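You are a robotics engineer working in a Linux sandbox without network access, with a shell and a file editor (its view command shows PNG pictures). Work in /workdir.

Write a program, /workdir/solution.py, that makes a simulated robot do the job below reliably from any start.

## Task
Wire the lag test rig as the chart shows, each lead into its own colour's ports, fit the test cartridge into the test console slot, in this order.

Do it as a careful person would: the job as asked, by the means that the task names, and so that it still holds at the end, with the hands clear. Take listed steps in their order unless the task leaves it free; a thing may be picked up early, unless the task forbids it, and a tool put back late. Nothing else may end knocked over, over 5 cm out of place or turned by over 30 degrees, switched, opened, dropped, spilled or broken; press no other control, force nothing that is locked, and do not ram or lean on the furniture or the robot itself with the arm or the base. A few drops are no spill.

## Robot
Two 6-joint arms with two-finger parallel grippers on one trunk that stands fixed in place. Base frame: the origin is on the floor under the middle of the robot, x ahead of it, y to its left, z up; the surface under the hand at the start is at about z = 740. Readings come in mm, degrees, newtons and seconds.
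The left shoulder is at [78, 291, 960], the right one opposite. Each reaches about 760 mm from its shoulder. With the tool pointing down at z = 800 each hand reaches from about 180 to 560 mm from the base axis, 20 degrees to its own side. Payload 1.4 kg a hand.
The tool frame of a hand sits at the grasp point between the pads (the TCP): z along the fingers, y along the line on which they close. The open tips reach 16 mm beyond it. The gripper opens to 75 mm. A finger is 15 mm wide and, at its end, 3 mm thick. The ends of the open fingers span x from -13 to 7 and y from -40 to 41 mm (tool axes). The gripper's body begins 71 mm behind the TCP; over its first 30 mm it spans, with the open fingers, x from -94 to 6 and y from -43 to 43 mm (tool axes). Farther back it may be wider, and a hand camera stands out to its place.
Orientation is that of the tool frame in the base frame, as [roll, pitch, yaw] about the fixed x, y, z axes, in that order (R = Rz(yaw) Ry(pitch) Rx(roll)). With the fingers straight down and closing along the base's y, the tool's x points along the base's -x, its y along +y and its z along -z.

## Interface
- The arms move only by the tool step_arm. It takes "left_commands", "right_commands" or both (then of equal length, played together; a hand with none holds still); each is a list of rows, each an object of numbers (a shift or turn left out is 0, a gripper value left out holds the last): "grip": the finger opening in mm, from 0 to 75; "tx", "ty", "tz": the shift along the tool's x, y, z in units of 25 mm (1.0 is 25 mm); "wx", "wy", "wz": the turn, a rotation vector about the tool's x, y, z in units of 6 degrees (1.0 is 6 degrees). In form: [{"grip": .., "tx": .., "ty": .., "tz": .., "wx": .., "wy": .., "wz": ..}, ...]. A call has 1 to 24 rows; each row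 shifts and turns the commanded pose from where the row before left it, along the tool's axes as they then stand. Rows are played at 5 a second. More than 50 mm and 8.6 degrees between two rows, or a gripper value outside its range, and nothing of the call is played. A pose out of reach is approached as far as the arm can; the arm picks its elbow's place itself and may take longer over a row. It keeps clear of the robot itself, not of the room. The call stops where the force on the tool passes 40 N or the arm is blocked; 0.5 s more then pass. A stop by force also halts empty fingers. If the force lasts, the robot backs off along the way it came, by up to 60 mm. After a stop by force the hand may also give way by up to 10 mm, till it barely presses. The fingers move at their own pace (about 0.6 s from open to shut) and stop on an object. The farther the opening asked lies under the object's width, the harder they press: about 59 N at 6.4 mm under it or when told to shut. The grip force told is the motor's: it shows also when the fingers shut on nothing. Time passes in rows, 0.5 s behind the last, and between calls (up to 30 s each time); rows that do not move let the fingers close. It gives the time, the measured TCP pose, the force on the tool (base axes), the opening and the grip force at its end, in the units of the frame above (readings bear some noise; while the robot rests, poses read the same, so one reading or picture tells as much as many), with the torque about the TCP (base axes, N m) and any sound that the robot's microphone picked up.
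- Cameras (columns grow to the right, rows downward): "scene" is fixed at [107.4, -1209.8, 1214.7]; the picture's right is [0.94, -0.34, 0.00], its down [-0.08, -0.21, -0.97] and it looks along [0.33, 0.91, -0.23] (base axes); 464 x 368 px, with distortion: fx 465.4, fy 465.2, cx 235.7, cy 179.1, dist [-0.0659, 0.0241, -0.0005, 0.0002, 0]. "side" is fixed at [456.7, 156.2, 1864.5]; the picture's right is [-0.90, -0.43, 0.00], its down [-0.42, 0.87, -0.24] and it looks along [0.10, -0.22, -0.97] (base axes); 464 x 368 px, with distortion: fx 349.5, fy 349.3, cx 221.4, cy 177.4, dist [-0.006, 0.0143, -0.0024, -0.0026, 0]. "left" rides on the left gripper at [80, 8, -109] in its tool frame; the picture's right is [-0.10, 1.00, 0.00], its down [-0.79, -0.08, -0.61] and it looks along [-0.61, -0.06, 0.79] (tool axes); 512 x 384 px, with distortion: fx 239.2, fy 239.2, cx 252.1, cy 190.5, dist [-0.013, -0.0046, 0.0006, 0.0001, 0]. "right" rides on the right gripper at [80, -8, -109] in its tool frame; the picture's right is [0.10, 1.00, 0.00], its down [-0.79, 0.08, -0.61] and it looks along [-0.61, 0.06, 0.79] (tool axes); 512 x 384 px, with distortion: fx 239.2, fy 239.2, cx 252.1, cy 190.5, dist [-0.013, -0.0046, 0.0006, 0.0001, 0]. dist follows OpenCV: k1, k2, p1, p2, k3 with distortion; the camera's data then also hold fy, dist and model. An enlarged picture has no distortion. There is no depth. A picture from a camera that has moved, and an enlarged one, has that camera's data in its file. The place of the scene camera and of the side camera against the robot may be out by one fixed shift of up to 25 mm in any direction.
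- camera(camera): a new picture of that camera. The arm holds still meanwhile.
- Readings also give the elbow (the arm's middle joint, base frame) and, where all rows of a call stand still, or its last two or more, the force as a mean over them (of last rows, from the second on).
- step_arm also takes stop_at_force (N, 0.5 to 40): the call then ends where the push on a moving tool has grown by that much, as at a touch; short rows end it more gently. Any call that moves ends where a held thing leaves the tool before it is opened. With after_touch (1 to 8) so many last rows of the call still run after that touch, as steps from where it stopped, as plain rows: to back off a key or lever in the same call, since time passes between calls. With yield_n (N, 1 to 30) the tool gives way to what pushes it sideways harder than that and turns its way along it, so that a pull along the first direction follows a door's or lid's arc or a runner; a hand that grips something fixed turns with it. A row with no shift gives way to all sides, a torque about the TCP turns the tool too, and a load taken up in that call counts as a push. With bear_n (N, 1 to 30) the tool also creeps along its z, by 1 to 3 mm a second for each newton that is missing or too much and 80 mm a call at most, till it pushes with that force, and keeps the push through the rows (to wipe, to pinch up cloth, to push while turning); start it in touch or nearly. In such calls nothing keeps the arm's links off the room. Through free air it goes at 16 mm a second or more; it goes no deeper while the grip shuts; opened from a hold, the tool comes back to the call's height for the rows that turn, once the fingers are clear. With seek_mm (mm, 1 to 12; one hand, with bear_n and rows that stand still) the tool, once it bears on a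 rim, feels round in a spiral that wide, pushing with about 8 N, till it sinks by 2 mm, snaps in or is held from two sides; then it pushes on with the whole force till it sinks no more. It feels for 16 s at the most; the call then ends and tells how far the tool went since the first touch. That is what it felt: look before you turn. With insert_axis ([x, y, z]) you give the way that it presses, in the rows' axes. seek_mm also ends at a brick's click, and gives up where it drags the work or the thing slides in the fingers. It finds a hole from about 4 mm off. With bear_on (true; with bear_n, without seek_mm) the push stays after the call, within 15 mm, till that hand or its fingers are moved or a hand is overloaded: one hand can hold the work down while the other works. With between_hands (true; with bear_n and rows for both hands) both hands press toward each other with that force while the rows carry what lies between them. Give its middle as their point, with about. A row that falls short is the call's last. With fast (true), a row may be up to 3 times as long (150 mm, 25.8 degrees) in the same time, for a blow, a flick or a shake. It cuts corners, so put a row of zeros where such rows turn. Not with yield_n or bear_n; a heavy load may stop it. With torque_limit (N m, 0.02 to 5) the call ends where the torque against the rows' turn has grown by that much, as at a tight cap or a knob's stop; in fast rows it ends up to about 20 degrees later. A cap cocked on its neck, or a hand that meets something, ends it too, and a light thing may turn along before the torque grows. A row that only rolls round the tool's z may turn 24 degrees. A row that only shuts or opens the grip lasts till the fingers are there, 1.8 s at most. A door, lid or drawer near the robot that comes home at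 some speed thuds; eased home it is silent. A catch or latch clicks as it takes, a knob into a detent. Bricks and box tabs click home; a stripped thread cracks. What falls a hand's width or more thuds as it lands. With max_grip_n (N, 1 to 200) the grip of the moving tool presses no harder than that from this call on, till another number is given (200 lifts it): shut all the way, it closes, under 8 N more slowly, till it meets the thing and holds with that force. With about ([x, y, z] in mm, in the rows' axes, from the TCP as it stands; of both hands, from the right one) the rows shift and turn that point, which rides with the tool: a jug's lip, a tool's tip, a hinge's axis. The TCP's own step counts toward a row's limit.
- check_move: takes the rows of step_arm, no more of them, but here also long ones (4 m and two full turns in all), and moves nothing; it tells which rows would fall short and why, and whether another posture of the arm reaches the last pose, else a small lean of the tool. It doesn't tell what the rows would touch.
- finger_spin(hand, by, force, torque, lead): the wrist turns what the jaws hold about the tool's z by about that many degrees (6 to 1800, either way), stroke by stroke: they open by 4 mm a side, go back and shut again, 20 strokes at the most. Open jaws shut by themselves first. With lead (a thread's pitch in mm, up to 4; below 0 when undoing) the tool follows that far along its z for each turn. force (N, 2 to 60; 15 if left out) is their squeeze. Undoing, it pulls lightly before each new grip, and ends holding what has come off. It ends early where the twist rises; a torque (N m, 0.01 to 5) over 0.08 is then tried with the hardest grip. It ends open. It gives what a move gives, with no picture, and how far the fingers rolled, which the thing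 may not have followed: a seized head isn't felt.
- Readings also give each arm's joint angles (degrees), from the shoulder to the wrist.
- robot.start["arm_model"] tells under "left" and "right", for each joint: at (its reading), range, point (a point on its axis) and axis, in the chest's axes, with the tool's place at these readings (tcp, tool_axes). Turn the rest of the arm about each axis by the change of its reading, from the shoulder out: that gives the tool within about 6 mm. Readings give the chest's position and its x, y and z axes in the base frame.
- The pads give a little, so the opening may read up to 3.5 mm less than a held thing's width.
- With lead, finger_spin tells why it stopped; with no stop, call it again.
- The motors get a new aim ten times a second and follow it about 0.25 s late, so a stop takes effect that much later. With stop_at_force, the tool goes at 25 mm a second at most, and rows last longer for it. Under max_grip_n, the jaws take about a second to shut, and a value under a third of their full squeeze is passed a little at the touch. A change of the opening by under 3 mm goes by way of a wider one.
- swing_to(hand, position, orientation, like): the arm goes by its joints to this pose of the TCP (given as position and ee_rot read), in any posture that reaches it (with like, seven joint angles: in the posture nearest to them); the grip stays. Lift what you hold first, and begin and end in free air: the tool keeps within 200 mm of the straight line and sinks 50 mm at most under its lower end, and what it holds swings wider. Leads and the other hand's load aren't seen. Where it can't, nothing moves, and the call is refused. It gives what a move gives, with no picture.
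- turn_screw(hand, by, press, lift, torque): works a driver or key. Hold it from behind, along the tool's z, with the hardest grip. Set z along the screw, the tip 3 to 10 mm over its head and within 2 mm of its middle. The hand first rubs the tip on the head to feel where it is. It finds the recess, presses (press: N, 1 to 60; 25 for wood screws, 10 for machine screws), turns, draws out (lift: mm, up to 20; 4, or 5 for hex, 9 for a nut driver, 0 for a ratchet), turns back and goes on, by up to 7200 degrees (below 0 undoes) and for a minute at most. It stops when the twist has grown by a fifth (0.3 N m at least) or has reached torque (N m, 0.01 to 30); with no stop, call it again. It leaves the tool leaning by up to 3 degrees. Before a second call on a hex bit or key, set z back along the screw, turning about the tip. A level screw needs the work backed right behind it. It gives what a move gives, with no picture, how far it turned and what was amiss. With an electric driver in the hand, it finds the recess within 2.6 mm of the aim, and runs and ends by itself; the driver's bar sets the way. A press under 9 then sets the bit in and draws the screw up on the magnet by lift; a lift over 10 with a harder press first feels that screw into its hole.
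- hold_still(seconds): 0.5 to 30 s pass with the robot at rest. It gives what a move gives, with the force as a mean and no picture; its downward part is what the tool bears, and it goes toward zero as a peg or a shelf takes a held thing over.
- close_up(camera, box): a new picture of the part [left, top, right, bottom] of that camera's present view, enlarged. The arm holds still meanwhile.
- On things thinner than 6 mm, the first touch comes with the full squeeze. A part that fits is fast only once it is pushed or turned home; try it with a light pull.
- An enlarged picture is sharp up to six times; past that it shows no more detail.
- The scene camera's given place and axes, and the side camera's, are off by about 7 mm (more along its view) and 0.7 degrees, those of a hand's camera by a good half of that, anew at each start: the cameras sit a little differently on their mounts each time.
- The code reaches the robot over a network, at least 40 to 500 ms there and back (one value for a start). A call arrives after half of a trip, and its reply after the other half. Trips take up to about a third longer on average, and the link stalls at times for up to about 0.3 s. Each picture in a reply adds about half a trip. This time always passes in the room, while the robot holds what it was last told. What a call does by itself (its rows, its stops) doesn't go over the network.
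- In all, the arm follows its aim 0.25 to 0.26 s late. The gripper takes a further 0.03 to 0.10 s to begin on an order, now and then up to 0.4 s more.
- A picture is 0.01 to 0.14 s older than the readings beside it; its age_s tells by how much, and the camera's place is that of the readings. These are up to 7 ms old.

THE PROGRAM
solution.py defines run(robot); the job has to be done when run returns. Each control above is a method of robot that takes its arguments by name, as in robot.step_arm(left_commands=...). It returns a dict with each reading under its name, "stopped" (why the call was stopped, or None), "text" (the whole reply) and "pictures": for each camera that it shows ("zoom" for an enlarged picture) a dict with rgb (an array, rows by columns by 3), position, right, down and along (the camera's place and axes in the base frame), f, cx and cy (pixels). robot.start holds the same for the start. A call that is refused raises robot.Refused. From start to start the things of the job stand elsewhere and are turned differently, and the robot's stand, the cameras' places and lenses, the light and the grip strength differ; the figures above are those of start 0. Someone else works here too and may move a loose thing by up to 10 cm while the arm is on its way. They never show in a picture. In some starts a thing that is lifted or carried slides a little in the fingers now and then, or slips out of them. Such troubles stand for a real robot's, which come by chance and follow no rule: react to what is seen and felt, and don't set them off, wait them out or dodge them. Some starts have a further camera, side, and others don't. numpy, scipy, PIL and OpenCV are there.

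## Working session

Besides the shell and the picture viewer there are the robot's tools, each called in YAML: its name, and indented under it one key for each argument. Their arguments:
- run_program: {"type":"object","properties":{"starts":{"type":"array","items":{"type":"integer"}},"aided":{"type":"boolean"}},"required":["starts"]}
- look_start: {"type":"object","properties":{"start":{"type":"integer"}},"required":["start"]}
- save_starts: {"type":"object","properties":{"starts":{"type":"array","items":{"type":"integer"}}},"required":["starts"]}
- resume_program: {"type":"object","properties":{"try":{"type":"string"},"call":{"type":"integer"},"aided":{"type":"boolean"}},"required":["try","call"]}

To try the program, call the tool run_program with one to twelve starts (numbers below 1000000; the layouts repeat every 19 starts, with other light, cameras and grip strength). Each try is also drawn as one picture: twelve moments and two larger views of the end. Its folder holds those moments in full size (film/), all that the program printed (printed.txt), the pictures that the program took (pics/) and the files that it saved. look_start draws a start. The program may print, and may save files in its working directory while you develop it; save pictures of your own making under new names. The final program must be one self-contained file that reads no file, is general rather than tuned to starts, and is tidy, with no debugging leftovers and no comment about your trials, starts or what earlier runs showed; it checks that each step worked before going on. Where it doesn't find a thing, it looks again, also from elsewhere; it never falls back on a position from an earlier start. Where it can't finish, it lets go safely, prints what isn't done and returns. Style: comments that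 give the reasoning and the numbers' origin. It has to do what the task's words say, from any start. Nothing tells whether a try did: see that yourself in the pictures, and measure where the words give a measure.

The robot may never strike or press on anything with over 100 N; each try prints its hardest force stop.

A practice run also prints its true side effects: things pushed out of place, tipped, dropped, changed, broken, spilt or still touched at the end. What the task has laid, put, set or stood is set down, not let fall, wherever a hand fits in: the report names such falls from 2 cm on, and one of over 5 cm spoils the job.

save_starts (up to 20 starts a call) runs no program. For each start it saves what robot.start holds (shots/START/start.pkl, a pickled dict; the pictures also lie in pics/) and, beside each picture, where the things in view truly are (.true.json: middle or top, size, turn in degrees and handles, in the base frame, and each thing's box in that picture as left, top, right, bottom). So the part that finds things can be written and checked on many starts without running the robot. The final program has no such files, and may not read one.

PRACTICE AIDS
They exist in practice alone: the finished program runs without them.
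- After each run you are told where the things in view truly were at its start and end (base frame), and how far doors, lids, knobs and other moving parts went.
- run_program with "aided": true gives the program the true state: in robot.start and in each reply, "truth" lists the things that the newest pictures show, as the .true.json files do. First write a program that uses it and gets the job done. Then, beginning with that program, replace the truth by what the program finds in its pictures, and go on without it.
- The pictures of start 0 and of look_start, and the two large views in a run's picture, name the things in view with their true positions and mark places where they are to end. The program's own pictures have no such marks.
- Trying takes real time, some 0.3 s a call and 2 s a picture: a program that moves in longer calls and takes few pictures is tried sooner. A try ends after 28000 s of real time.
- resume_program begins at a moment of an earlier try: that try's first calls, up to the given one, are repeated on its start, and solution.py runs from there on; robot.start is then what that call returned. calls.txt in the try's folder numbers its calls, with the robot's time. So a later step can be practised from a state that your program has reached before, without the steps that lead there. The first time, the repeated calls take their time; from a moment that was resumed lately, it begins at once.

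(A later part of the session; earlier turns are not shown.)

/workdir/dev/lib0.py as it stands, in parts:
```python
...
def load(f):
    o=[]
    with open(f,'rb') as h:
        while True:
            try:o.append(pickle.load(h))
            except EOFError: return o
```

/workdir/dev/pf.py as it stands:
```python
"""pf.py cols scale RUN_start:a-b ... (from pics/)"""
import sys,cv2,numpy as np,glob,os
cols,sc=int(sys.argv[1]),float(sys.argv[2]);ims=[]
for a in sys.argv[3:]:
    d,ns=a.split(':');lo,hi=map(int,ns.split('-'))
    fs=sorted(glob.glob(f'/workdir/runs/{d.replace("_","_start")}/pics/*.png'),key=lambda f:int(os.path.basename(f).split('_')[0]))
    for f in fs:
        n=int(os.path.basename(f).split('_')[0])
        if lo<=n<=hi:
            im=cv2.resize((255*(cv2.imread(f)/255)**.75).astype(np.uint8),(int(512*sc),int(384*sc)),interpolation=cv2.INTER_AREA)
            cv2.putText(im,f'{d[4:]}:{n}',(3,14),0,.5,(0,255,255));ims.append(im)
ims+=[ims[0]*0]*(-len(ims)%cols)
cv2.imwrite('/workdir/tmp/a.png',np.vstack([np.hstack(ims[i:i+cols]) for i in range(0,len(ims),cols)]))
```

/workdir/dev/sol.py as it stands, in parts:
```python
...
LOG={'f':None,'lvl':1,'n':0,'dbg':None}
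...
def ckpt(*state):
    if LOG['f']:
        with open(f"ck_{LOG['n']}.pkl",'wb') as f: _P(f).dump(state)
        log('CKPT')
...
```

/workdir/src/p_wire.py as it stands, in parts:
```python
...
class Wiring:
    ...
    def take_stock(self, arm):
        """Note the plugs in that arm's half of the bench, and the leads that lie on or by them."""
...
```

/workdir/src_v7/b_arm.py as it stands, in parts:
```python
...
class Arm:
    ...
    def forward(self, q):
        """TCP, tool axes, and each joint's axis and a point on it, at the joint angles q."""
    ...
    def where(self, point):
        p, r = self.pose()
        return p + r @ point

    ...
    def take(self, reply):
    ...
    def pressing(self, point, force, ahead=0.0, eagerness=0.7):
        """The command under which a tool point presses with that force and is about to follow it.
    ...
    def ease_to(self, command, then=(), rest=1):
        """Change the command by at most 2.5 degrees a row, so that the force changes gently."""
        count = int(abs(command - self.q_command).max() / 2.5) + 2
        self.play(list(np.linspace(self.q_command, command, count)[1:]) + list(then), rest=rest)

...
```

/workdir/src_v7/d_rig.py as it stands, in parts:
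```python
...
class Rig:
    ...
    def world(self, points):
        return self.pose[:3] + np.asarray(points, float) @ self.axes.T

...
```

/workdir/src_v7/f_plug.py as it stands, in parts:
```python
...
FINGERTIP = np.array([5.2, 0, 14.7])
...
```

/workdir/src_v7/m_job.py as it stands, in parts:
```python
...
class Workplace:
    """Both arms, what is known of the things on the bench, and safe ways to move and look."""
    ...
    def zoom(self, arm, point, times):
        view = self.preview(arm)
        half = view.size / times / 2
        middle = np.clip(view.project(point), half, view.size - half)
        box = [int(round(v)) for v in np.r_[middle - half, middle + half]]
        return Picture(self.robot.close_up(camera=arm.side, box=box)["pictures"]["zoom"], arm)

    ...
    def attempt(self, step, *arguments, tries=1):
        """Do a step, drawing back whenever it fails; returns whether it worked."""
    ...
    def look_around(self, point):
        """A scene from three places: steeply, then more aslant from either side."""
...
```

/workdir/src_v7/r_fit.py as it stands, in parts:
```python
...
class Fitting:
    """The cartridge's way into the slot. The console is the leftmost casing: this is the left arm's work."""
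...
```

View /workdir/tmp/a.png

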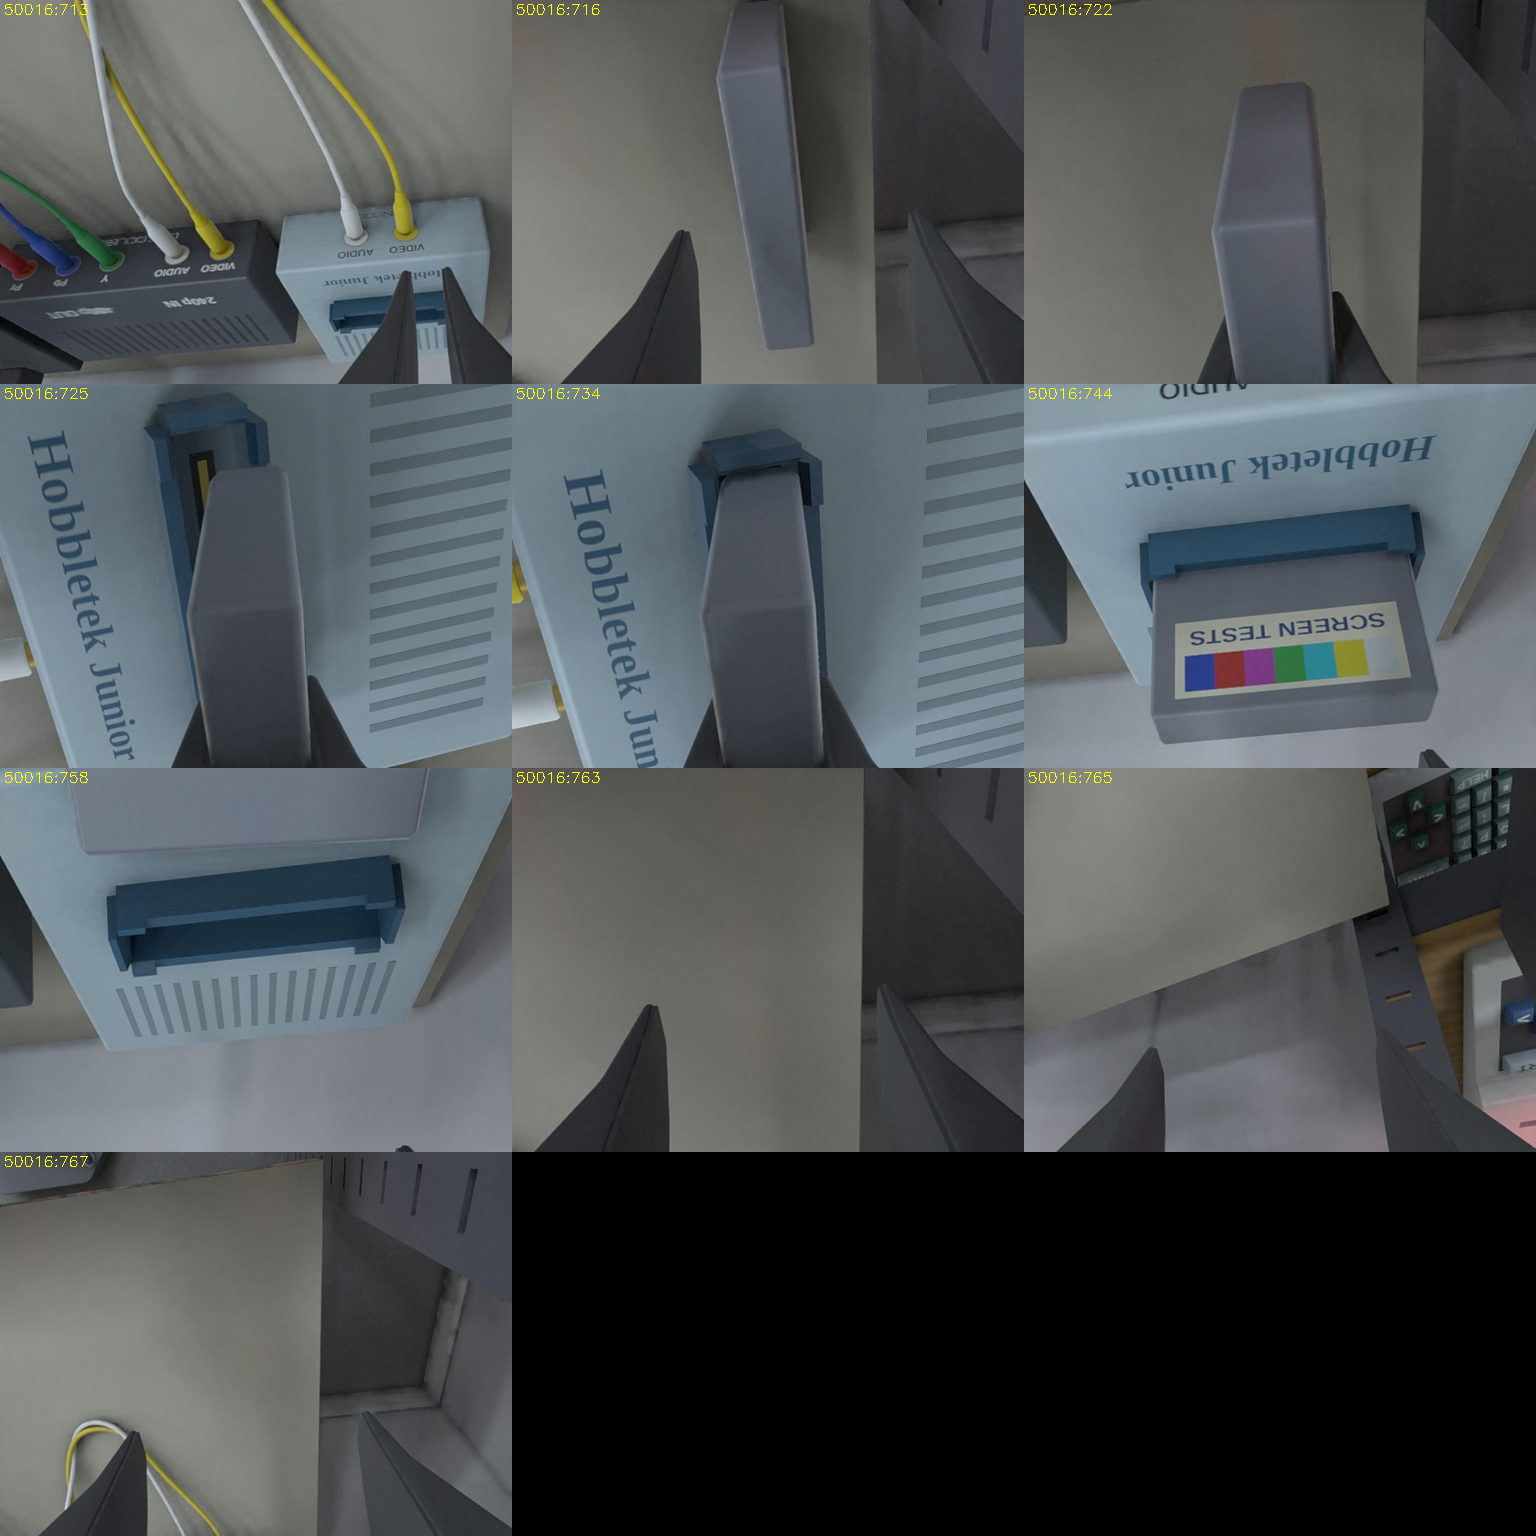

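```bash
cd /workdir; cat > dev/last.py <<'E'
"""last.py RUN k [scale]: the k-th picture from the end of each try"""
import sys,cv2,numpy as np,glob,os
ims=[];sc=float(sys.argv[3]) if len(sys.argv)>3 else 0.75
for d in sorted(glob.glob(f'/workdir/runs/{sys.argv[1]}_start*')):
    fs=sorted(glob.glob(d+'/pics/*.png'),key=lambda f:int(os.path.basename(f).split('_')[0]))
    for k in sys.argv[2].split(','):
        f=fs[-int(k)]
        im=cv2.resize((255*(cv2.imread(f)/255)**.75).astype(np.uint8),(int(512*sc),int(384*sc)),interpolation=cv2.INTER_AREA)
        cv2.putText(im,d.split('start')[1]+':'+os.path.basename(f).split('_')[0],(3,14),0,.5,(0,255,255));ims.append(im)
cols=4
ims+=[ims[0]*0]*(-len(ims)%cols)
cv2.imwrite('/workdir/tmp/a.png',np.vstack([np.hstack(ims[i:i+cols]) for i in range(0,len(ims),cols)]))
E
python3 dev/last.py 040 3,2 0.7; cat src/g_cartridge.py; cat dev/exp11.py; grep -h "\] seat" runs/03[2-9]*/log.txt | awk 'NR%2==1' | cut -c1-70 | head -50
```

```text
# ------------------------------------------------------------------------ the cartridge and slot
# The cartridge's frame: origin in the middle of its foot, x along it, z up. Both faces bear a
# label with a row of colour bars, whose hues are listed from left to right.
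LENGTH, THICKNESS, HEIGHT = 85.5, 16.0, 66.5
BALL = unit(np.array([v for v in itertools.product((-1.0, 0, 1), repeat=3) if any(v)]))
HALF = np.array([LENGTH, THICKNESS, HEIGHT]) / 2
CASE = (box_corners(1.5 - HALF, HALF - 1.5)[:, None] + 1.5 * BALL).reshape(-1, 3) + HALF * Z
LABEL = [box_corners((-35.4, -8, 30.5), (35.4, -8.01, 60.9)), box_corners((-23.1, -8, 44.8), (32, -8.01, 58.1))]
BAR_HUES = (54, 180, 125, 305, 0, 232)
BARS = np.array([(-18.5 + 9.18 * k, -8, 51.5) for k in range(6)])
# The slot, in the rig's frame: a collar of four walls, the long ones cut lower but for their ends.
# It leaves the cartridge half a millimetre on each side. From above only the walls' tops and end
# faces show: their other faces are seen at a grazing angle and mirror the console.
SLOT_AT, SLOT_RIM = np.array([54.0, -18, 54.5]), 16.1
COLLAR_WALLS = [box_corners(*corners) * [end, side, 1] for end in (-1, 1) for side in (-1, 1)
                for corners in ([(0, 8.3, 13), (43.6, 12.3, 13.1)], [(35.2, 8.3, 13), (43.6, 12.3, SLOT_RIM)],
                                [(43.6, 0, 13), (47.6, 8.3, SLOT_RIM)],
                                [(43.5, 8.3, 0), (43.6, 12.3, 13.1)], [(47.5, 0, 0), (47.6, 8.3, 13.1)])]


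def standing(_, values):
    """Origin and axes from position (3) and heading."""
    return values[:3], rot(values[3] * Z)


def cartridge_outline(picture, origin, axes):
    """The case's outline (part 0), and that of the label if it is turned to the camera (part 1)."""
    side = unit(picture.eye - origin) @ axes[:, 1]
    pieces = [CASE] + [piece * [-np.sign(side), -np.sign(side), 1] for piece in LABEL if abs(side) > 0.2]
    points, normals, _ = zip(*(outline(picture, [origin + piece @ axes.T]) for piece in pieces))
    parts = np.arange(sum(map(len, points))) >= len(points[0])
    return np.vstack(points), np.vstack(normals), parts


def slot_outline(picture, origin, axes):
    return outline(picture, [origin + wall @ axes.T for wall in COLLAR_WALLS])


def find_label(picture, rgb, bench):
    """Position and heading of a cartridge standing on the bench, told by its bars; or None."""
    bars = [ramp(hue_strength(rgb, hue), 0.2, 0.35) * picture.clear(2) for hue in BAR_HUES]
    region = grid(picture.eye * [1, 1, 0] + (bench + BARS[0, 2]) * Z, X, np.arange(-400.0, 400, 1.5),
                  Y, np.arange(-400.0, 400, 1.5))
    magenta = picture.sample(picture.project(region), bars[3])          # nothing else has this hue
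    spots = region[magenta > max(0.4, np.sort(magenta, None)[-2000] - 1e-3)][:9000]
    if not len(spots):
        return None
    yaws = np.arange(-180.0, 180, 3)
    turns = np.array([rot(yaw * Z) for yaw in yaws])
    score = sum(picture.sample(picture.project(spots[:, None] + turns @ (at + shift - BARS[3])), bar)
                for at, bar in zip(BARS, bars) for shift in box_corners((-3, 0, -4), (3, 0, 4))[[0, 1, 4, 5]]) / 24
    spot, turn = np.unravel_index(score.argmax(), score.shape)
    log("  label", score.max(), lvl=2)  # DEV
    return np.r_[spots[spot] - turns[turn] @ BARS[3], yaws[turn]] if score.max() > 0.55 else None


def _run(robot):
    d,n,side,pick=CASE_
    w=restore(robot,f'/workdir/runs/034_start{d}/ck_{n}.pkl')[0];place=w.place;arm=getattr(place,side)
    if pick:
        f=open(f'/workdir/runs/034_start{d}/log.pkl','rb')
        for i in range(pick+1): rep=_pickle.load(f)[2]
        q=np.array(rep[side+'_joint angles'])[JOINTS];p,r=arm.forward(q+arm.misreading(arm.weight_torque(q)))[:2];p=p+arm.base_shift
        arm.move((p+109*Z,r),step=25,insist=False);print('bend',arm.bend);place.look(arm)
    colour=restore(robot,f'/workdir/runs/034_start{d}/ck_{n}.pkl')[1]
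    place.attempt(w.locate,colour,tries=2);print(arm.bend,arm.heard)
[743] seat [-0.05  1.06  1.04  0.11  0.46 -0.36] 0.81 [0.3  0.14 0.14 
[597] seat [-0.76  1.1   1.26 -0.05  0.11 -0.13] 0.82 [0.26 0.14 0.13 
[649] seat [-0.11 -1.88  1.93  0.04  0.28 -0.24] 0.85 [0.24 0.14 0.13 
[666] seat [ 0.26 -1.76  1.04 -0.07  0.55 -0.24] 0.89 [0.26 0.14 0.13 
[634] seat [ 0.22 -0.35  2.49  0.1  -0.48 -0.21] 0.8 [0.3  0.13 0.14 0
[715] seat [-0.4   0.38  2.19 -0.05 -0.23 -0.29] 0.83 [0.29 0.14 0.14 
[611] seat [ 0.05  0.55  1.41 -0.18 -0.04 -0.26] 0.82 [0.29 0.13 0.14 
[734] seat [-0.36  1.16  0.   -0.12  0.44 -0.29] 0.83 [0.28 0.14 0.13 
[616] seat [ 0.04 -1.59  0.88  0.2   0.08 -0.23] 0.81 [0.29 0.14 0.14 
[663] seat [ 0.45 -1.36  0.88  0.13  0.34 -0.39] 0.81 [0.27 0.14 0.14 
[901] seat [ 0.14 -0.17  0.46 -0.11  0.56 -0.26] 0.85 [0.27 0.14 0.14 
[749] seat [-0.32  0.37  0.59 -0.09 -0.   -0.18] 0.8 [0.28 0.13 0.14 0
[823] seat [-0.55  0.91  0.59 -0.08  0.42 -0.26] 0.81 [0.26 0.15 0.13 
[600] seat [-0.22  0.67  1.37 -0.15  0.14 -0.17] 0.82 [0.3  0.15 0.14 
[911] seat [-0.33  1.73  0.22 -0.01  0.19 -0.2 ] 0.84 [0.29 0.14 0.14 
[647] seat [-0.28  0.51  0.89 -0.02  0.41 -0.26] 0.86 [0.28 0.14 0.14 
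[681] seat [-0.17  0.07  0.76  0.05  0.46 -0.26] 0.84 [0.28 0.13 0.13 
[705] seat [ 0.02  0.83  1.2   0.13  0.5  -0.27] 0.83 [0.29 0.14 0.14 
[628] seat [-0.1  -0.09  1.56 -0.05 -0.66 -0.32] 0.82 [0.27 0.12 0.12 
[670] seat [ 0.12 -0.18  2.31  0.   -0.05 -0.3 ] 0.82 [0.29 0.13 0.13 
[740] seat [ 0.09 -0.26  0.52 -0.12 -0.34 -0.25] 0.81 [0.29 0.13 0.14 
[734] seat [-0.09  0.9   0.78 -0.02  0.38 -0.25] 0.83 [0.28 0.13 0.14 
[651] seat [-0.69 -1.44  1.55  0.09 -0.19 -0.13] 0.82 [0.31 0.15 0.15 
[712] seat [-0.44  0.89  2.33 -0.1  -0.34 -0.22] 0.82 [0.27 0.13 0.12 
[656] seat [-0.51  1.13  0.83 -0.01  0.02 -0.31] 0.82 [0.31 0.15 0.14 
[743] seat [ 0.43 -0.59 -0.02 -0.18  0.81 -0.27] 0.81 [0.31 0.15 0.15 
[690] seat [-0.37 -0.4   0.57 -0.07  0.62 -0.15] 0.82 [0.29 0.15 0.14 
[660] seat [ 0.38 -2.17  1.04 -0.02  0.23 -0.19] 0.79 [0.29 0.14 0.14 
[770] seat [ 0.34  0.82  0.93 -0.    0.29 -0.22] 0.78 [0.28 0.12 0.13 
[746] seat [ 0.09  1.3   0.51 -0.22  0.56 -0.32] 0.83 [0.29 0.13 0.14 
[609] seat [-0.09 -0.07  2.   -0.16 -0.24 -0.2 ] 0.81 [0.29 0.15 0.14 
[666] seat [ 0.15  0.23  1.57  0.03  0.36 -0.29] 0.87 [0.25 0.13 0.12 
[729] seat [ 0.49 -0.18  1.48 -0.07  0.97 -0.29] 0.83 [0.3  0.14 0.14 
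[608] seat [-0.01 -0.25  1.88 -0.04 -0.02 -0.18] 0.83 [0.28 0.13 0.14 
[658] seat [ 0.26 -2.05  0.99  0.09  0.64 -0.1 ] 0.82 [0.28 0.15 0.14 
[684] seat [-0.71  0.53  2.17 -0.06 -0.54 -0.15] 0.83 [0.29 0.14 0.13 
```

View /workdir/tmp/a.png

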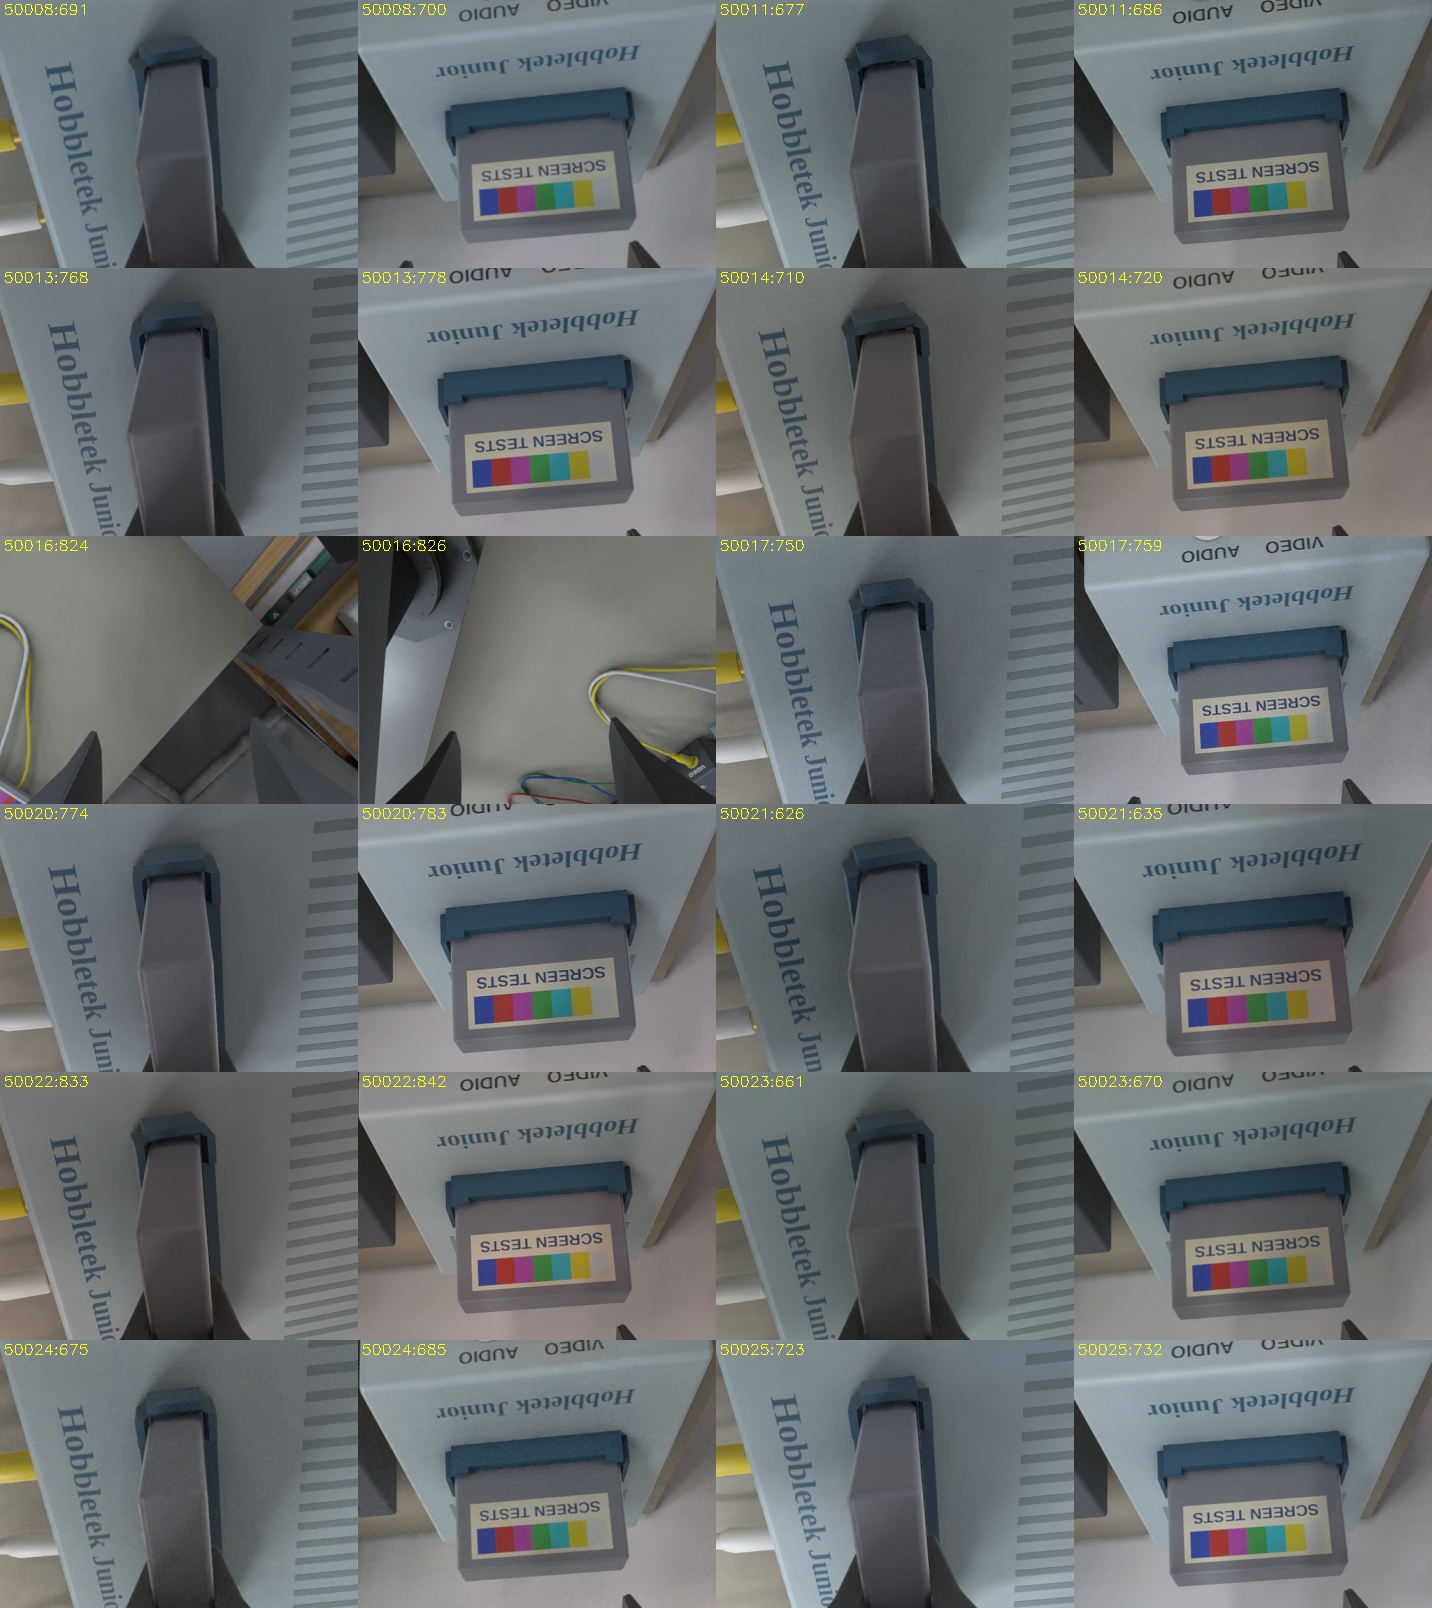

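```bash
cd /workdir; for f in runs/02[7-8]_*/log.txt runs/03[2-9]_*/log.txt; do echo -n "$(echo $f | cut -d/ -f2) "; grep "\] press " $f | sed 's/^\[[0-9]*\] press//' | awk '{gsub(/[][]/," "); printf "| %s %s: %s %s %s %s", $1,$2,$3,$4,$5,($6~/snap/?"S":"")}'; echo; done | cut -c1-220; cat build.py; sed -n 1,80p dev/devhead.py 2>/dev/null
```

```text
027_start113 | 30 6: -3.47 -0.03 -1.32 S| 30 10: -3.46 0.58 -1.52 S
027_start64 | 27 6: -0.79 1.29 -0.89 S| 27 10: -0.69 1.25 -0.93 S
027_start66 | 24 6: -0.15 -1.52 -3.23 S| 24 10: 0.35 -1.83 -4.53 S
027_start67 | 27 6: -0.03 -1.62 -1.6 S| 27 10: -0.06 -1.88 -1.97 S
027_start68 | 27 6: -0.18 1.08 -1.58 S| 27 10: -0.01 1.15 -1.66 S
027_start70 | 27 6: 0.12 2.41 -0.89 S| 27 10: 0.22 3.28 -1.38 S
027_start71 | 30 6: -0.36 -1.02 -0.83 S| 30 10: -0.53 -1.35 -0.99 S
027_start72 | 27 6: -0.75 2.35 -1.56 S| 27 10: -0.58 2.83 -2.38 S
027_start79 | 27 6: 0.26 -1.95 -0.53 S| 27 10: 0.32 -1.44 -1. S
027_start81 | 18 6: -3.22 2.19 -1.15 S| 18 10: -2.97 2.63 -1.66 S
027_start88 | 18 6: 0.51 1.26 -1.55 S| 18 10: 0.87 1.47 -2.1 S
027_start92 | 18 6: 0.89 2.38 -1.04 S| 18 10: 0.71 3.28 -1.43 S
028_start1000 | 18 6: -2.79 3.05 -1.29 S| 18 10: -2.79 3.43 -2.15 S
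028_start1003 | 27 6: 0.94 1.67 -2.11 S| 27 10: 1.17 1.99 -2.61 S
028_start1004 | 18 6: -2.95 2.19 -1. S| 18 10: -2.45 2.5 -1.15 S
028_start1005 | 15 6: -0.11 -0.27 -1.07 S| 15 10: -0.2 -0.34 -1.77 S
028_start1006 | 30 6: -0.06 -0.57 -1.08 S| 30 10: 0.19 -0.12 -1.22 S
028_start1007 | 30 6: 1.41 -1.91 -0.66 S| 30 10: 1.19 -2.02 -0.91 S
028_start1008 | 30 6: -0.12 -1.56 -0.97 S| 30 10: -0.05 -1.9 -1.14 S
028_start1009 
028_start1010 | 27 6: -0.41 -0.75 -0.95 S| 27 10: -0.25 0.01 -1.24 S
028_start1011 | 27 6: -0.98 -2.75 -1.98 S| 27 10: -0.66 -2.65 -2.86 S
028_start1012 | 18 6: -3.54 2.03 -1.5 S| 18 10: -3.58 2.36 -1.93 S
028_start1013 | 27 6: -2.37 -0.98 -0.92 S| 27 10: -2.34 -0.14 -1.11 S
032_start1014 | 27 6: -3.56 1.83 -1.45 S| 27 10: -3.28 2.14 -1.74 S
032_start1015 | 30 6: 1.18 -1.74 -0. S| 30 10: 1.09 -1.73 -0.12 S
032_start1019 | 18 6: -1.21 1.43 -1.22 S| 18 10: -1.59 1.46 -2.43 S
032_start1023 | 18 6: -0.01 1.26 -0.58 S| 18 10: 0.05 1.17 -0.71 S
032_start1024 | 15 6: 0.63 -2.91 -2.24 S| 15 10: 1.08 -1.75 -3.17 S
032_start1025 | 30 6: 0.89 -1.81 -1.04 S| 30 10: 0.87 -0.89 -1.42 S
032_start1027 | 30 6: 2.19 -1.12 -0.58 S| 30 10: 2.28 -1.45 -0.69 S
032_start1028 | 33 6: -0.73 0.92 0.22 S| 33 10: -0.89 0.91 0.32 S
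032_start1029 | 27 6: -1.09 -1.67 -0.72 S| 27 10: -0.99 -1.74 -1.47 S
032_start1031 | 15 6: -0.54 3.78 -1.7 S| 15 10: -0.62 3.5 -2.12 S
032_start1032 | 27 6: 0.35 -1.04 -0.56 S| 27 10: 0.16 -1.28 -0.71 S
032_start1047 | 33 6: -1.01 -0.61 0.48 S| 33 10: -1.04 -1.45 0.43 S
034_start20021 | 30 6: -0.23 -4.23 -0.64 S| 30 10: -0.22 -4.37 -0.75 S
034_start30001 | 30 6: -0.3 -1.24 -0.46 S| 30 10: -0.55 -1.81 -0.44 S
034_start30003 | 33 6: -1.15 -0.21 0.31 S| 33 10: -1.31 -0.06 0.64 S
034_start30004 | 27 6: -0.72 -1.36 -1.26 S| 27 10: -0.63 -1.42 -1.49 S
034_start30007 | 27 6: 0.83 -2.82 -0.65 S| 27 10: 0.88 -2.56 -1.03 S
034_start30008 | 27 6: 0.92 3.03 -0.71 S| 27 10: 0.59 4.31 -0.97 S
034_start30009 | 30 6: -3.13 3.44 -0.31 S| 30 10: -3.29 3.91 -0.46 S
034_start30013 | 18 6: -1.07 2.72 -1.43 S| 18 10: -1.01 2.91 -2.45 S
034_start30015 | 30 6: 0.8 -3.03 -0.69 S| 30 10: 0.48 -2.66 -1.02 S
034_start30017 | 18 6: -1.46 1.51 -0.62 S| 18 10: -1.13 1.63 -1.13 S
034_start30018 | 15 6: 0.2 -3.36 -1.3 S| 15 10: 0.03 -3.36 -2. S
034_start30019 | 30 6: -1.38 -1.4 -0.99 S| 30 10: -1.19 -1.11 -1.31 S
035_start30017 
036_start30017 
037_start30017 
038_start30003 
039_start40015 | 30 6: -0.69 -2.57 -0.29 S| 30 10: -0.7 -2.55 -0.54 S
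039_start40016 | 30 6: -2.18 -2.82 1.08 S| 30 10: -2.43 -2.81 1.02 S
039_start40018 | 27 6: -1.56 -4.8 -2.37 S| 27 10: -1.17 -4.54 -3.25 S
039_start40019 | 18 6: -1.44 1.07 -1.75 S| 18 10: -1.22 1.54 -2.25 S
039_start40021 | 27 6: 0. 2.73 -0.95 S| 27 10: 0.15 2.78 -1.56 S
039_start40023 | 24 6: -4.87 -2.07 -3.08 S| 24 10: -4.96 -1.4 -4.49 S
039_start40024 | 27 6: 2.23 1.62 -1.44 S| 27 10: 2.06 1.55 -2.11 S
039_start40025 | 27 6: -1.42 3.6 -1.1 S| 27 10: -1.6 3.72 -1.5 S
039_start40027 | 27 6: -1.27 2.69 -1.1 S| 27 10: -0.86 1.86 -1.64 S
039_start40029 | 27 6: 0.67 2.82 -2.07 S| 27 10: 0.75 4.57 -2.87 S
039_start40030 | 18 6: 3.32 0.74 -1.07 S| 18 10: 3.3 0.76 -1.46 S
039_start40032 | 30 6: -0.46 -1.37 -0.55 S| 30 10: -0.48 -0.46 -1.18 S
import glob,sys,re
final='--final' in sys.argv
extra=[a for a in sys.argv[1:] if a.endswith('.py')]
src=''.join(open(f).read() for f in sorted(glob.glob('/workdir/src/*.py')))
if final:
    src=''.join(l for l in src.splitlines(True) if not l.rstrip().endswith('# DEV')).rstrip()+'\n'
else:
    src+='\n'+open('/workdir/dev/hooks.py').read()
    for f in extra: src+='\n'+open(f).read()
    open('/workdir/dev/sol.py','w').write(src)
open('/workdir/solution.py','w').write(src)
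```

```bash
cd /workdir; cat dev/hooks.py; grep -n "FINGERTIP\|^PADS" src/*.py | head; python3 - <<'E'
import json
for n in (725,734,744,758):
    import glob
    f=glob.glob(f'runs/040_start50016/pics/{n}_*.json')[0]
    print(json.load(open(f)))
E
```

```text
import pickle as _pickle, time as _time, traceback as _tb
np.set_printoptions(precision=2,suppress=True,linewidth=220)
cv2.setNumThreads(1)
LOG={'f':None,'lvl':1,'n':0,'dbg':None}
def log(*a,lvl=1):
    a=[round(float(x),2) if isinstance(x,(float,np.floating)) else x for x in a]
    if LOG['f']: print(f"[{LOG['n']}]",*a,file=LOG['f'],flush=True)
    elif lvl<=LOG['lvl']: print(f"[{LOG['n']}]",*a)
def dbg(name,*a):
    if LOG['dbg']: LOG['dbg'](name,*a)
class _Rec:
    def __init__(s,robot):
        s.r=robot; s.start=robot.start; s.Refused=robot.Refused; s.f=open('log.pkl','wb'); s.last=robot.start
        _pickle.dump(('start',{},robot.start,None),s.f); LOG['f']=open('log.txt','w')
    def __getattr__(s,n):
        def f(**k):
            if LOG['n']>LOG.get('limit',2500): raise RuntimeError('call limit')
            r=getattr(s.r,n)(**k); s.last=r; LOG['n']+=1
            _pickle.dump((n,k,r,None),s.f); s.f.flush()
            for key in r:
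                if 'sound' in key.lower() or 'heard' in key.lower(): log('SOUND',key,r[key])
            return r
        return f
if 'run' in globals():
    _run=run
    def run(robot):
        t=_time.time()
        try: _run(_Rec(robot))
        finally: log('END real',_time.time()-t,'cpu',_time.process_time())

class _P(_pickle.Pickler):
    def persistent_id(s,o):
        if isinstance(o,type) and globals().get(o.__name__) is o and o.__module__==Failed.__module__: return o.__name__
        if isinstance(o,_Rec): return 'robot'
        if isinstance(o,np.ndarray) and o.size>150000: return 'big'
def ckpt(*state):
    if LOG['f']:
        with open(f"ck_{LOG['n']}.pkl",'wb') as f: _P(f).dump(state)
        log('CKPT')
def restore(robot,path):
    class U(_pickle.Unpickler):
        def persistent_load(s,k): return robot if k=='robot' else None if k=='big' else globals()[k]
    d=path.rsplit('/',1)[0]
    if robot is not None: robot.start=_pickle.load(open(d+'/log.pkl','rb'))[2] if 'arm_model' not in robot.start or 'left' not in robot.start.get('pictures',{}) else robot.start
    return U(open(path,'rb')).load()
src/f_plug.py:14:FINGERTIP = np.array([5.2, 0, 14.7])
src/f_plug.py:21:    return FINGERTIP + hand_axes(pitch).T @ [3.5, 0, PLUG_RADIUS]
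src/f_plug.py:24:PADS = pads(PITCH)
src/p_wire.py:156:            arm.ease_to(arm.pressing(FINGERTIP, -3 * Z, 2, 1), rest=2)
src/r_fit.py:234:            over, axes = putting(FINGERTIP, top + 20 * Z, hand_axes(pitch))
src/r_fit.py:238:        arm.move(putting(FINGERTIP, top, axes), step=5, rest=3)
src/r_fit.py:240:            arm.ease_to(arm.pressing(FINGERTIP, -force * Z, 3, 1), rest=2)
src/r_fit.py:241:            log("press", pitch, force, arm.where(FINGERTIP) - top, arm.heard, arm.force)  # DEV
{'position': [591.1, 402.7, 982.6], 'right': [0.9683, -0.1285, 0.2142], 'down': [-0.2301, -0.7929, 0.5642], 'along': [0.0973, -0.5956, -0.7974], 'f': 711.6, 'cx': 241.2, 'cy': 394.4, 'age_s': 0.054}
{'position': [587.0, 402.8, 963.8], 'right': [0.9689, -0.1323, 0.2093], 'down': [-0.2286, -0.8023, 0.5514], 'along': [0.095, -0.582, -0.8076], 'f': 711.6, 'cx': 241.2, 'cy': 394.4, 'age_s': 0.038}
{'position': [423.0, 318.0, 939.4], 'right': [0.0876, 0.9926, 0.0841], 'down': [0.2248, -0.102, 0.9691], 'along': [0.9705, -0.0659, -0.2321], 'f': 584.7, 'cx': 214.9, 'cy': 461.0, 'age_s': 0.046}
{'position': [428.9, 318.1, 939.6], 'right': [0.0831, 0.9932, 0.082], 'down': [0.1913, -0.0966, 0.9768], 'along': [0.978, -0.0655, -0.1981], 'f': 583.8, 'cx': 215.0, 'cy': 473.0, 'age_s': 0.024}
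```

save_starts:
  starts: [50016]

```text
shots/50016: start.pkl, pics/000_scene.true.json, pics/000_right.true.json, pics/000_left.true.json, pics/000_side.true.json
```

```bash
cd /workdir; cat > dev/exp12.py <<'E'
def _run(robot):
    now=robot.start
    robot.start=_pickle.load(open('/workdir/shots/50016/start.pkl','rb'))
    place=Workplace(robot);arm=place.left
    for a in (place.left,place.right):
        a.take(now);a.q_command=a.q.copy();a.command=a.forward(a.q)[:2]
    def show(tag):
        r=arm.reply
        print(tag,LOG['n'],r['left_position'],r['left_ee_rot'],r['left_wrist_force'],arm.q,arm.where(FINGERTIP),arm.heard)
        place.zoom(arm,arm.where(FINGERTIP),3)
        v=robot.start['pictures']['scene'];d=np.array([612,320,860.])-v['position']
        u=v['cx']+v['f']*(d@v['right'])/(d@v['along']);w=v['cy']+v['f']*(d@v['down'])/(d@v['along'])
        robot.close_up(camera='scene',box=[int(u-38),int(w-30),int(u+38),int(w+30)])
    show('top')
    try:
        for force in (6,10,15,20):
            arm.ease_to(arm.pressing(FINGERTIP,-force*Z,3,1),rest=2);show(force)
    except Failed as e:
        print(e);show('blocked')
E
python3 build.py dev/exp12.py
```

```text
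(no output)
```

resume_program:
  try: "040_start50016"
  call: 685

```text
start 50016: the program ran to its end; ended at 1265 s after 14 calls; force stops 0; side effects: rig cart is still touched; picture: runs/042_start50016/film.png
truly, at the start (base frame, mm): yellow lead middle [370.0, 193.0, 743.0]; yellow plug middle [481.0, 219.0, 746.0], turned -88.0 degrees; yellow plug middle [482.0, 173.0, 746.0], turned -88.0 degrees; white lead middle [339.0, 310.0, 743.0]; white plug middle [447.0, 355.0, 746.0], turned -91.0 degrees; white plug middle [446.0, 309.0, 746.0], turned -91.0 degrees; green lead middle [330.0, 32.0, 743.0]; green plug middle [443.0, 19.0, 746.0], turned -108.0 degrees; green plug middle [429.0, -25.0, 746.0], turned -108.0 degrees; blue lead middle [384.0, 120.0, 743.0]; blue plug middle [497.0, 135.0, 746.0], turned -94.0 degrees; blue plug middle [494.0, 89.0, 746.0], turned -94.0 degrees; red lead middle [393.0, -138.0, 743.0]; red plug middle [479.0, -68.0, 746.0], turned -69.0 degrees; red plug middle [511.0, -116.0, 746.0], turned -66.0 degrees; black lead middle [399.0, -250.0, 743.0]
truly, at the end (base frame, mm): yellow lead middle [442.0, 257.0, 756.0]; yellow plug middle [548.0, 338.0, 770.0], turned -90.0 degrees; yellow plug middle [548.0, 203.0, 770.0], turned -90.0 degrees; white lead middle [441.0, 241.0, 756.0]; white plug middle [548.0, 302.0, 770.0], turned -91.0 degrees; white plug middle [548.0, 169.0, 770.0], turned -90.0 degrees; green lead middle [441.0, 43.0, 757.0]; green plug middle [547.0, 119.0, 770.0], turned -89.0 degrees; green plug middle [548.0, -19.0, 770.0], turned -90.0 degrees; blue lead middle [442.0, 28.0, 755.0]; blue plug middle [548.0, 85.0, 770.0], turned -90.0 degrees; blue plug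 middle [548.0, -53.0, 770.0], turned -91.0 degrees; red lead middle [440.0, -17.0, 757.0]; red plug middle [547.0, 51.0, 770.0], turned -89.0 degrees; red plug middle [548.0, -87.0, 769.0], turned -90.0 degrees; black lead middle [440.0, -215.0, 760.0]
top 0 [611.2, 320.1, 876.3] [178.4, 28.2, 178.2] [0.9, -1.1, 3.5] [-1.9  50.89 56.89 43.99 89.8  -3.2 ] [611.31 322.4  855.38] 
6 3 [613.0, 320.1, 853.4] [178.5, 27.4, 178.3] [2.6, 0.1, 7.2] [-1.89 53.18 57.69 41.7  89.8  -3.2 ] [613.67 322.43 833.85] 
10 6 [616.5, 319.5, 823.0] [178.6, 27.0, 178.3] [5.5, -0.2, 10.4] [-1.83 56.31 58.74 37.94 89.71 -3.2 ] [617.66 321.75 803.82] 
15 9 [616.6, 320.2, 816.0] [178.8, 27.0, 178.4] [-1.3, 0.4, 21.5] [-1.92 56.74 59.53 36.72 89.71 -3.1 ] [618.34 322.1  799.24] 
left arm: stopped in row 3 (left hand): the arm was blocked (hand on something outside); the commanded pose is now the measured one
blocked 12 [620.8, 320.0, 820.2] [178.6, 28.0, 178.3] [3.1, -0.5, 4.5] [-1.89 56.6  59.11 36.31 89.7  -3.2 ] [620.72 321.86 800.29]
```

```bash
cd /workdir; python3 dev/pf.py 4 0.8 042_50016:0-9999
```

```text
(no output)
```

View /workdir/tmp/a.png

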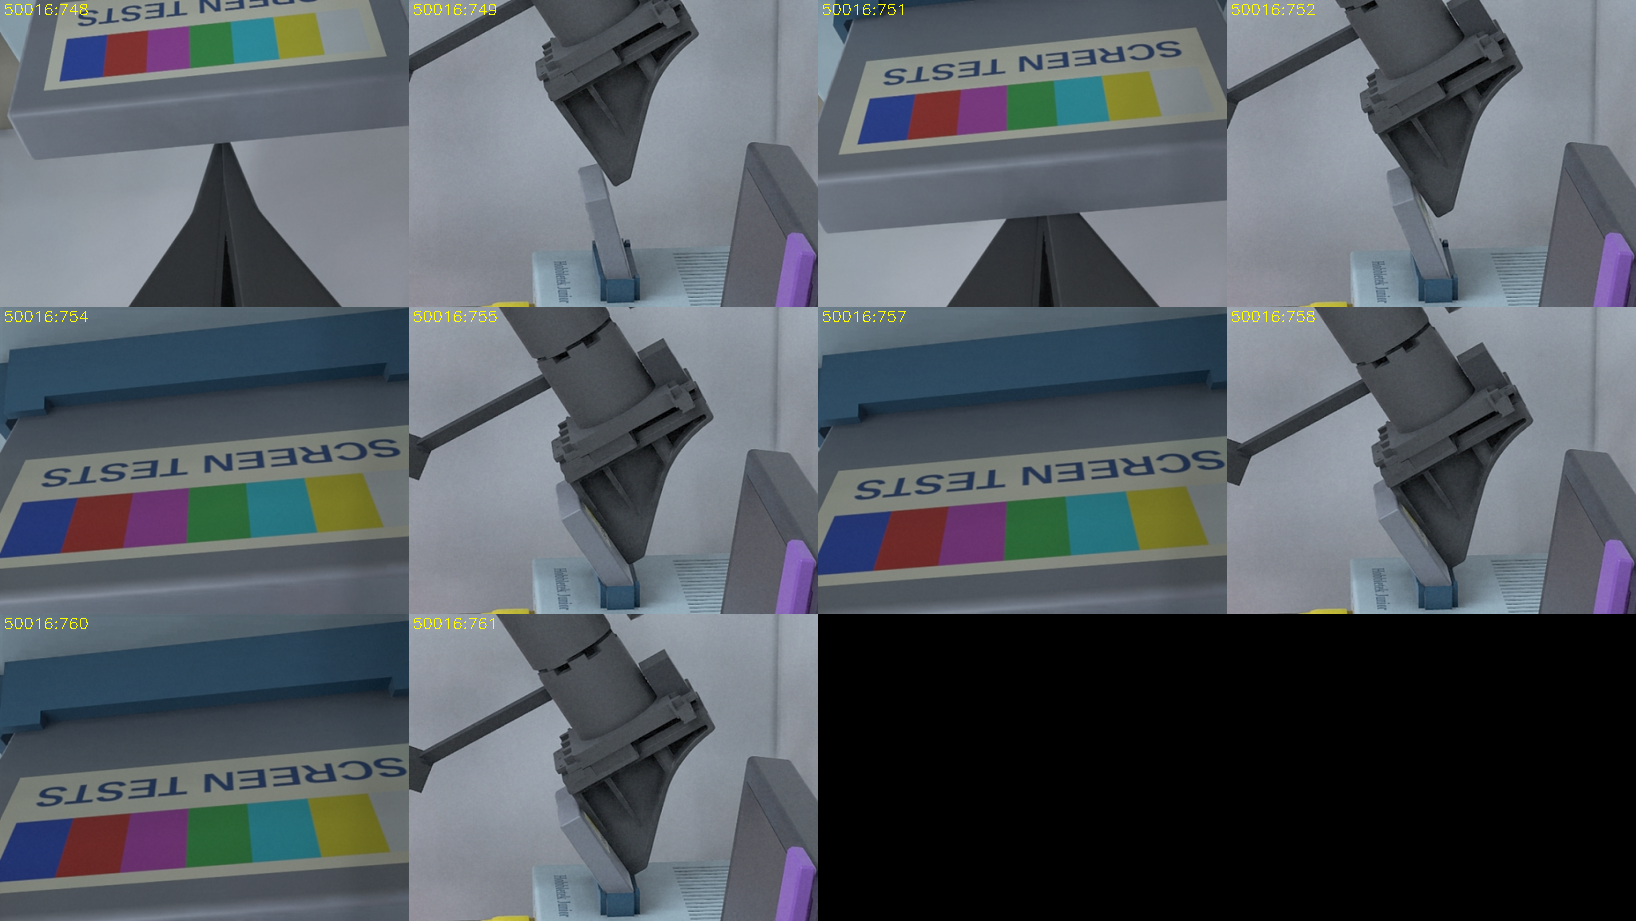

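```bash
cd /workdir; cat > dev/exp13.py <<'E'
def _run(robot):
    place=Workplace(robot)
    for arm in (place.right,place.left): place.attempt(place.survey,arm,tries=2)
    w=Wiring(place);w.take_stock(place.left)
    for y in (-20,-150): place.look_around(place.rig.world([-80,y,0]))
    ckpt(Fitting(place),None);print(LOG['n'],place.left.errors,place.rig.pose)
E
python3 build.py dev/exp13.py; cat src/e_edges.py
```

```text
# ------------------------------------------------------------------- fitting shapes to outlines
def outline(picture, pieces, spacing=4.0):
    """Points along the outline of convex pieces (corner points), every few pixels.

    Returns the points, the outline's outward normals in the picture, and the piece of each.
    """
    pixels = [picture.project(piece).astype(np.float32) for piece in pieces]
    hulls = [cv2.convexHull(flat, returnPoints=False).ravel() for flat in pixels]
    points, normals, owners = [], [], []
    for k, (piece, flat, hull) in enumerate(zip(pieces, pixels, hulls)):
        loop = np.r_[hull, hull[0]]
        length = np.r_[0, np.cumsum(norm(np.diff(flat[loop], axis=0)))]
        at = np.arange(0, length[-1], spacing)

        def along(values, places):
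            return np.stack([np.interp(places % length[-1], length, v) for v in values[loop].T], -1)

        normal = unit(along(flat, at + 1) - along(flat, at - 1))[:, ::-1] * [1, -1]
        outside = along(flat, at) + 1.5 * normal
        free = np.ones(len(at), bool)
        for other in set(range(len(pieces))) - {k}:
            corners = pixels[other][hulls[other]]
            outward = (np.roll(corners, -1, 0) - corners)[:, ::-1] * [1, -1]
            free &= (outside @ outward.T > (corners * outward).sum(1)).any(1)
        points.append(along(piece, at)[free])
        normals.append(normal[free])
        owners.append(np.full(free.sum(), k))
    return np.vstack(points), np.vstack(normals), np.concatenate(owners)


def edge_offsets(picture, pixels, normals, reach, clear):
    """Along each normal: offset of the likeliest edge within reach, its contrast, and if seen."""
    steps = np.arange(-np.ceil(reach) - 2, np.ceil(reach) + 2.1, 0.5)
    across = normals[:, ::-1] * [1, -1]
    lines = pixels[:, None] + steps[:, None] * normals[:, None]
    # Square roots, so that an edge between two dark things counts too.
    profile = np.sqrt(sum(picture.sample(lines + k * across[:, None]) for k in (-1.3, 0, 1.3)) / 3)
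    change = norm(profile[:, 4:] - profile[:, :-4])
    steps = steps[2:-2]
    crest = (change[:, 1:-1] >= change[:, :-2]) & (change[:, 1:-1] >= change[:, 2:])
    best = 1 + (crest * np.tanh(change[:, 1:-1] / 3) * np.exp(-(steps[1:-1] / reach) ** 2)).argmax(1)
    before, top, after = (change[np.arange(len(best)), best + k] for k in (-1, 0, 1))
    fine = np.clip((after - before) / np.maximum(2 * top - before - after, 1e-3), -1, 1) / 4
    seen = picture.sample(pixels[:, None] + [[-2], [2]] * normals[:, None], clear).min(1) > 0.99
    return steps[best] + fine, top, seen


class Fit:
    """A shape's parameters moved till its edges lie on those of one or more pictures.

    place(picture, values) gives the shape's (origin, axes); edges(picture, origin, axes) gives
    points, normals and part numbers; views are (picture, mask) pairs; spread says how well the
    start values are known, and reach (mm) how far off the edges may be at first.
    """

    def __init__(self, views, place, edges, start, spread, reach):
        values, spread = np.array(start, float), np.array(spread, float)
        for narrowing in (1, 0.7, 0.5, 0.3, 0.15, 0, 0):
            rows = []
            for picture, clear in views:
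                origin, axes = place(picture, values)
                points, normals, parts = edges(picture, origin, axes)
                pixels, own = picture.project(points), (points - origin) @ axes
                width = max(2.0, narrowing * reach * picture.scale(origin))
                offset, contrast, seen = edge_offsets(picture, pixels, normals, width, clear)
                slopes = []
                for change in 0.01 * np.eye(len(values)):
                    origin, axes = place(picture, values + change)
                    slopes.append(100 * ((picture.project(origin + own @ axes.T) - pixels) * normals).sum(1))
                rows.append(np.c_[offset, contrast, np.full(len(seen), width), parts,
                                  np.transpose(slopes)][seen])
                drawn = (pixels + offset[:, None] * normals)[seen]  # DEV
            rows = np.vstack(rows)
            (offset, contrast, width, parts), slopes = rows[:, :4].T, rows[:, 4:]
            step = np.zeros(len(values))
            for softness in (1, 0.6, 0.4, 0.3, 0.3):
                weight = np.tanh(contrast) ** 2 / (1 + ((offset - slopes @ step) / (softness * width)) ** 2) ** 2
                weight = weight / width         # neighbouring points err alike: each counts less
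                normal = slopes.T * weight @ slopes + np.diag(spread ** -2)
                step = np.linalg.solve(normal, slopes.T @ (weight * offset) + (start - values) / spread ** 2)
            values = values + step
        self.values, self.parts = values, parts
        self.doubt = np.sqrt(np.diag(np.linalg.inv(normal)))  # DEV
        self.good = (abs(offset - slopes @ step) < 1.3) & (contrast > 0.45)
        dbg("fit", views, [p.project(edges(p, *place(p, values))[0]) for p, _ in views], drawn, self)  # DEV

    def share(self, *parts):
        """The share of those parts' outline in view (all, if none is named) that lies on an edge."""
        mine = np.isin(self.parts, parts or self.parts)
        return self.good[mine].sum() / max(mine.sum(), 6)
```

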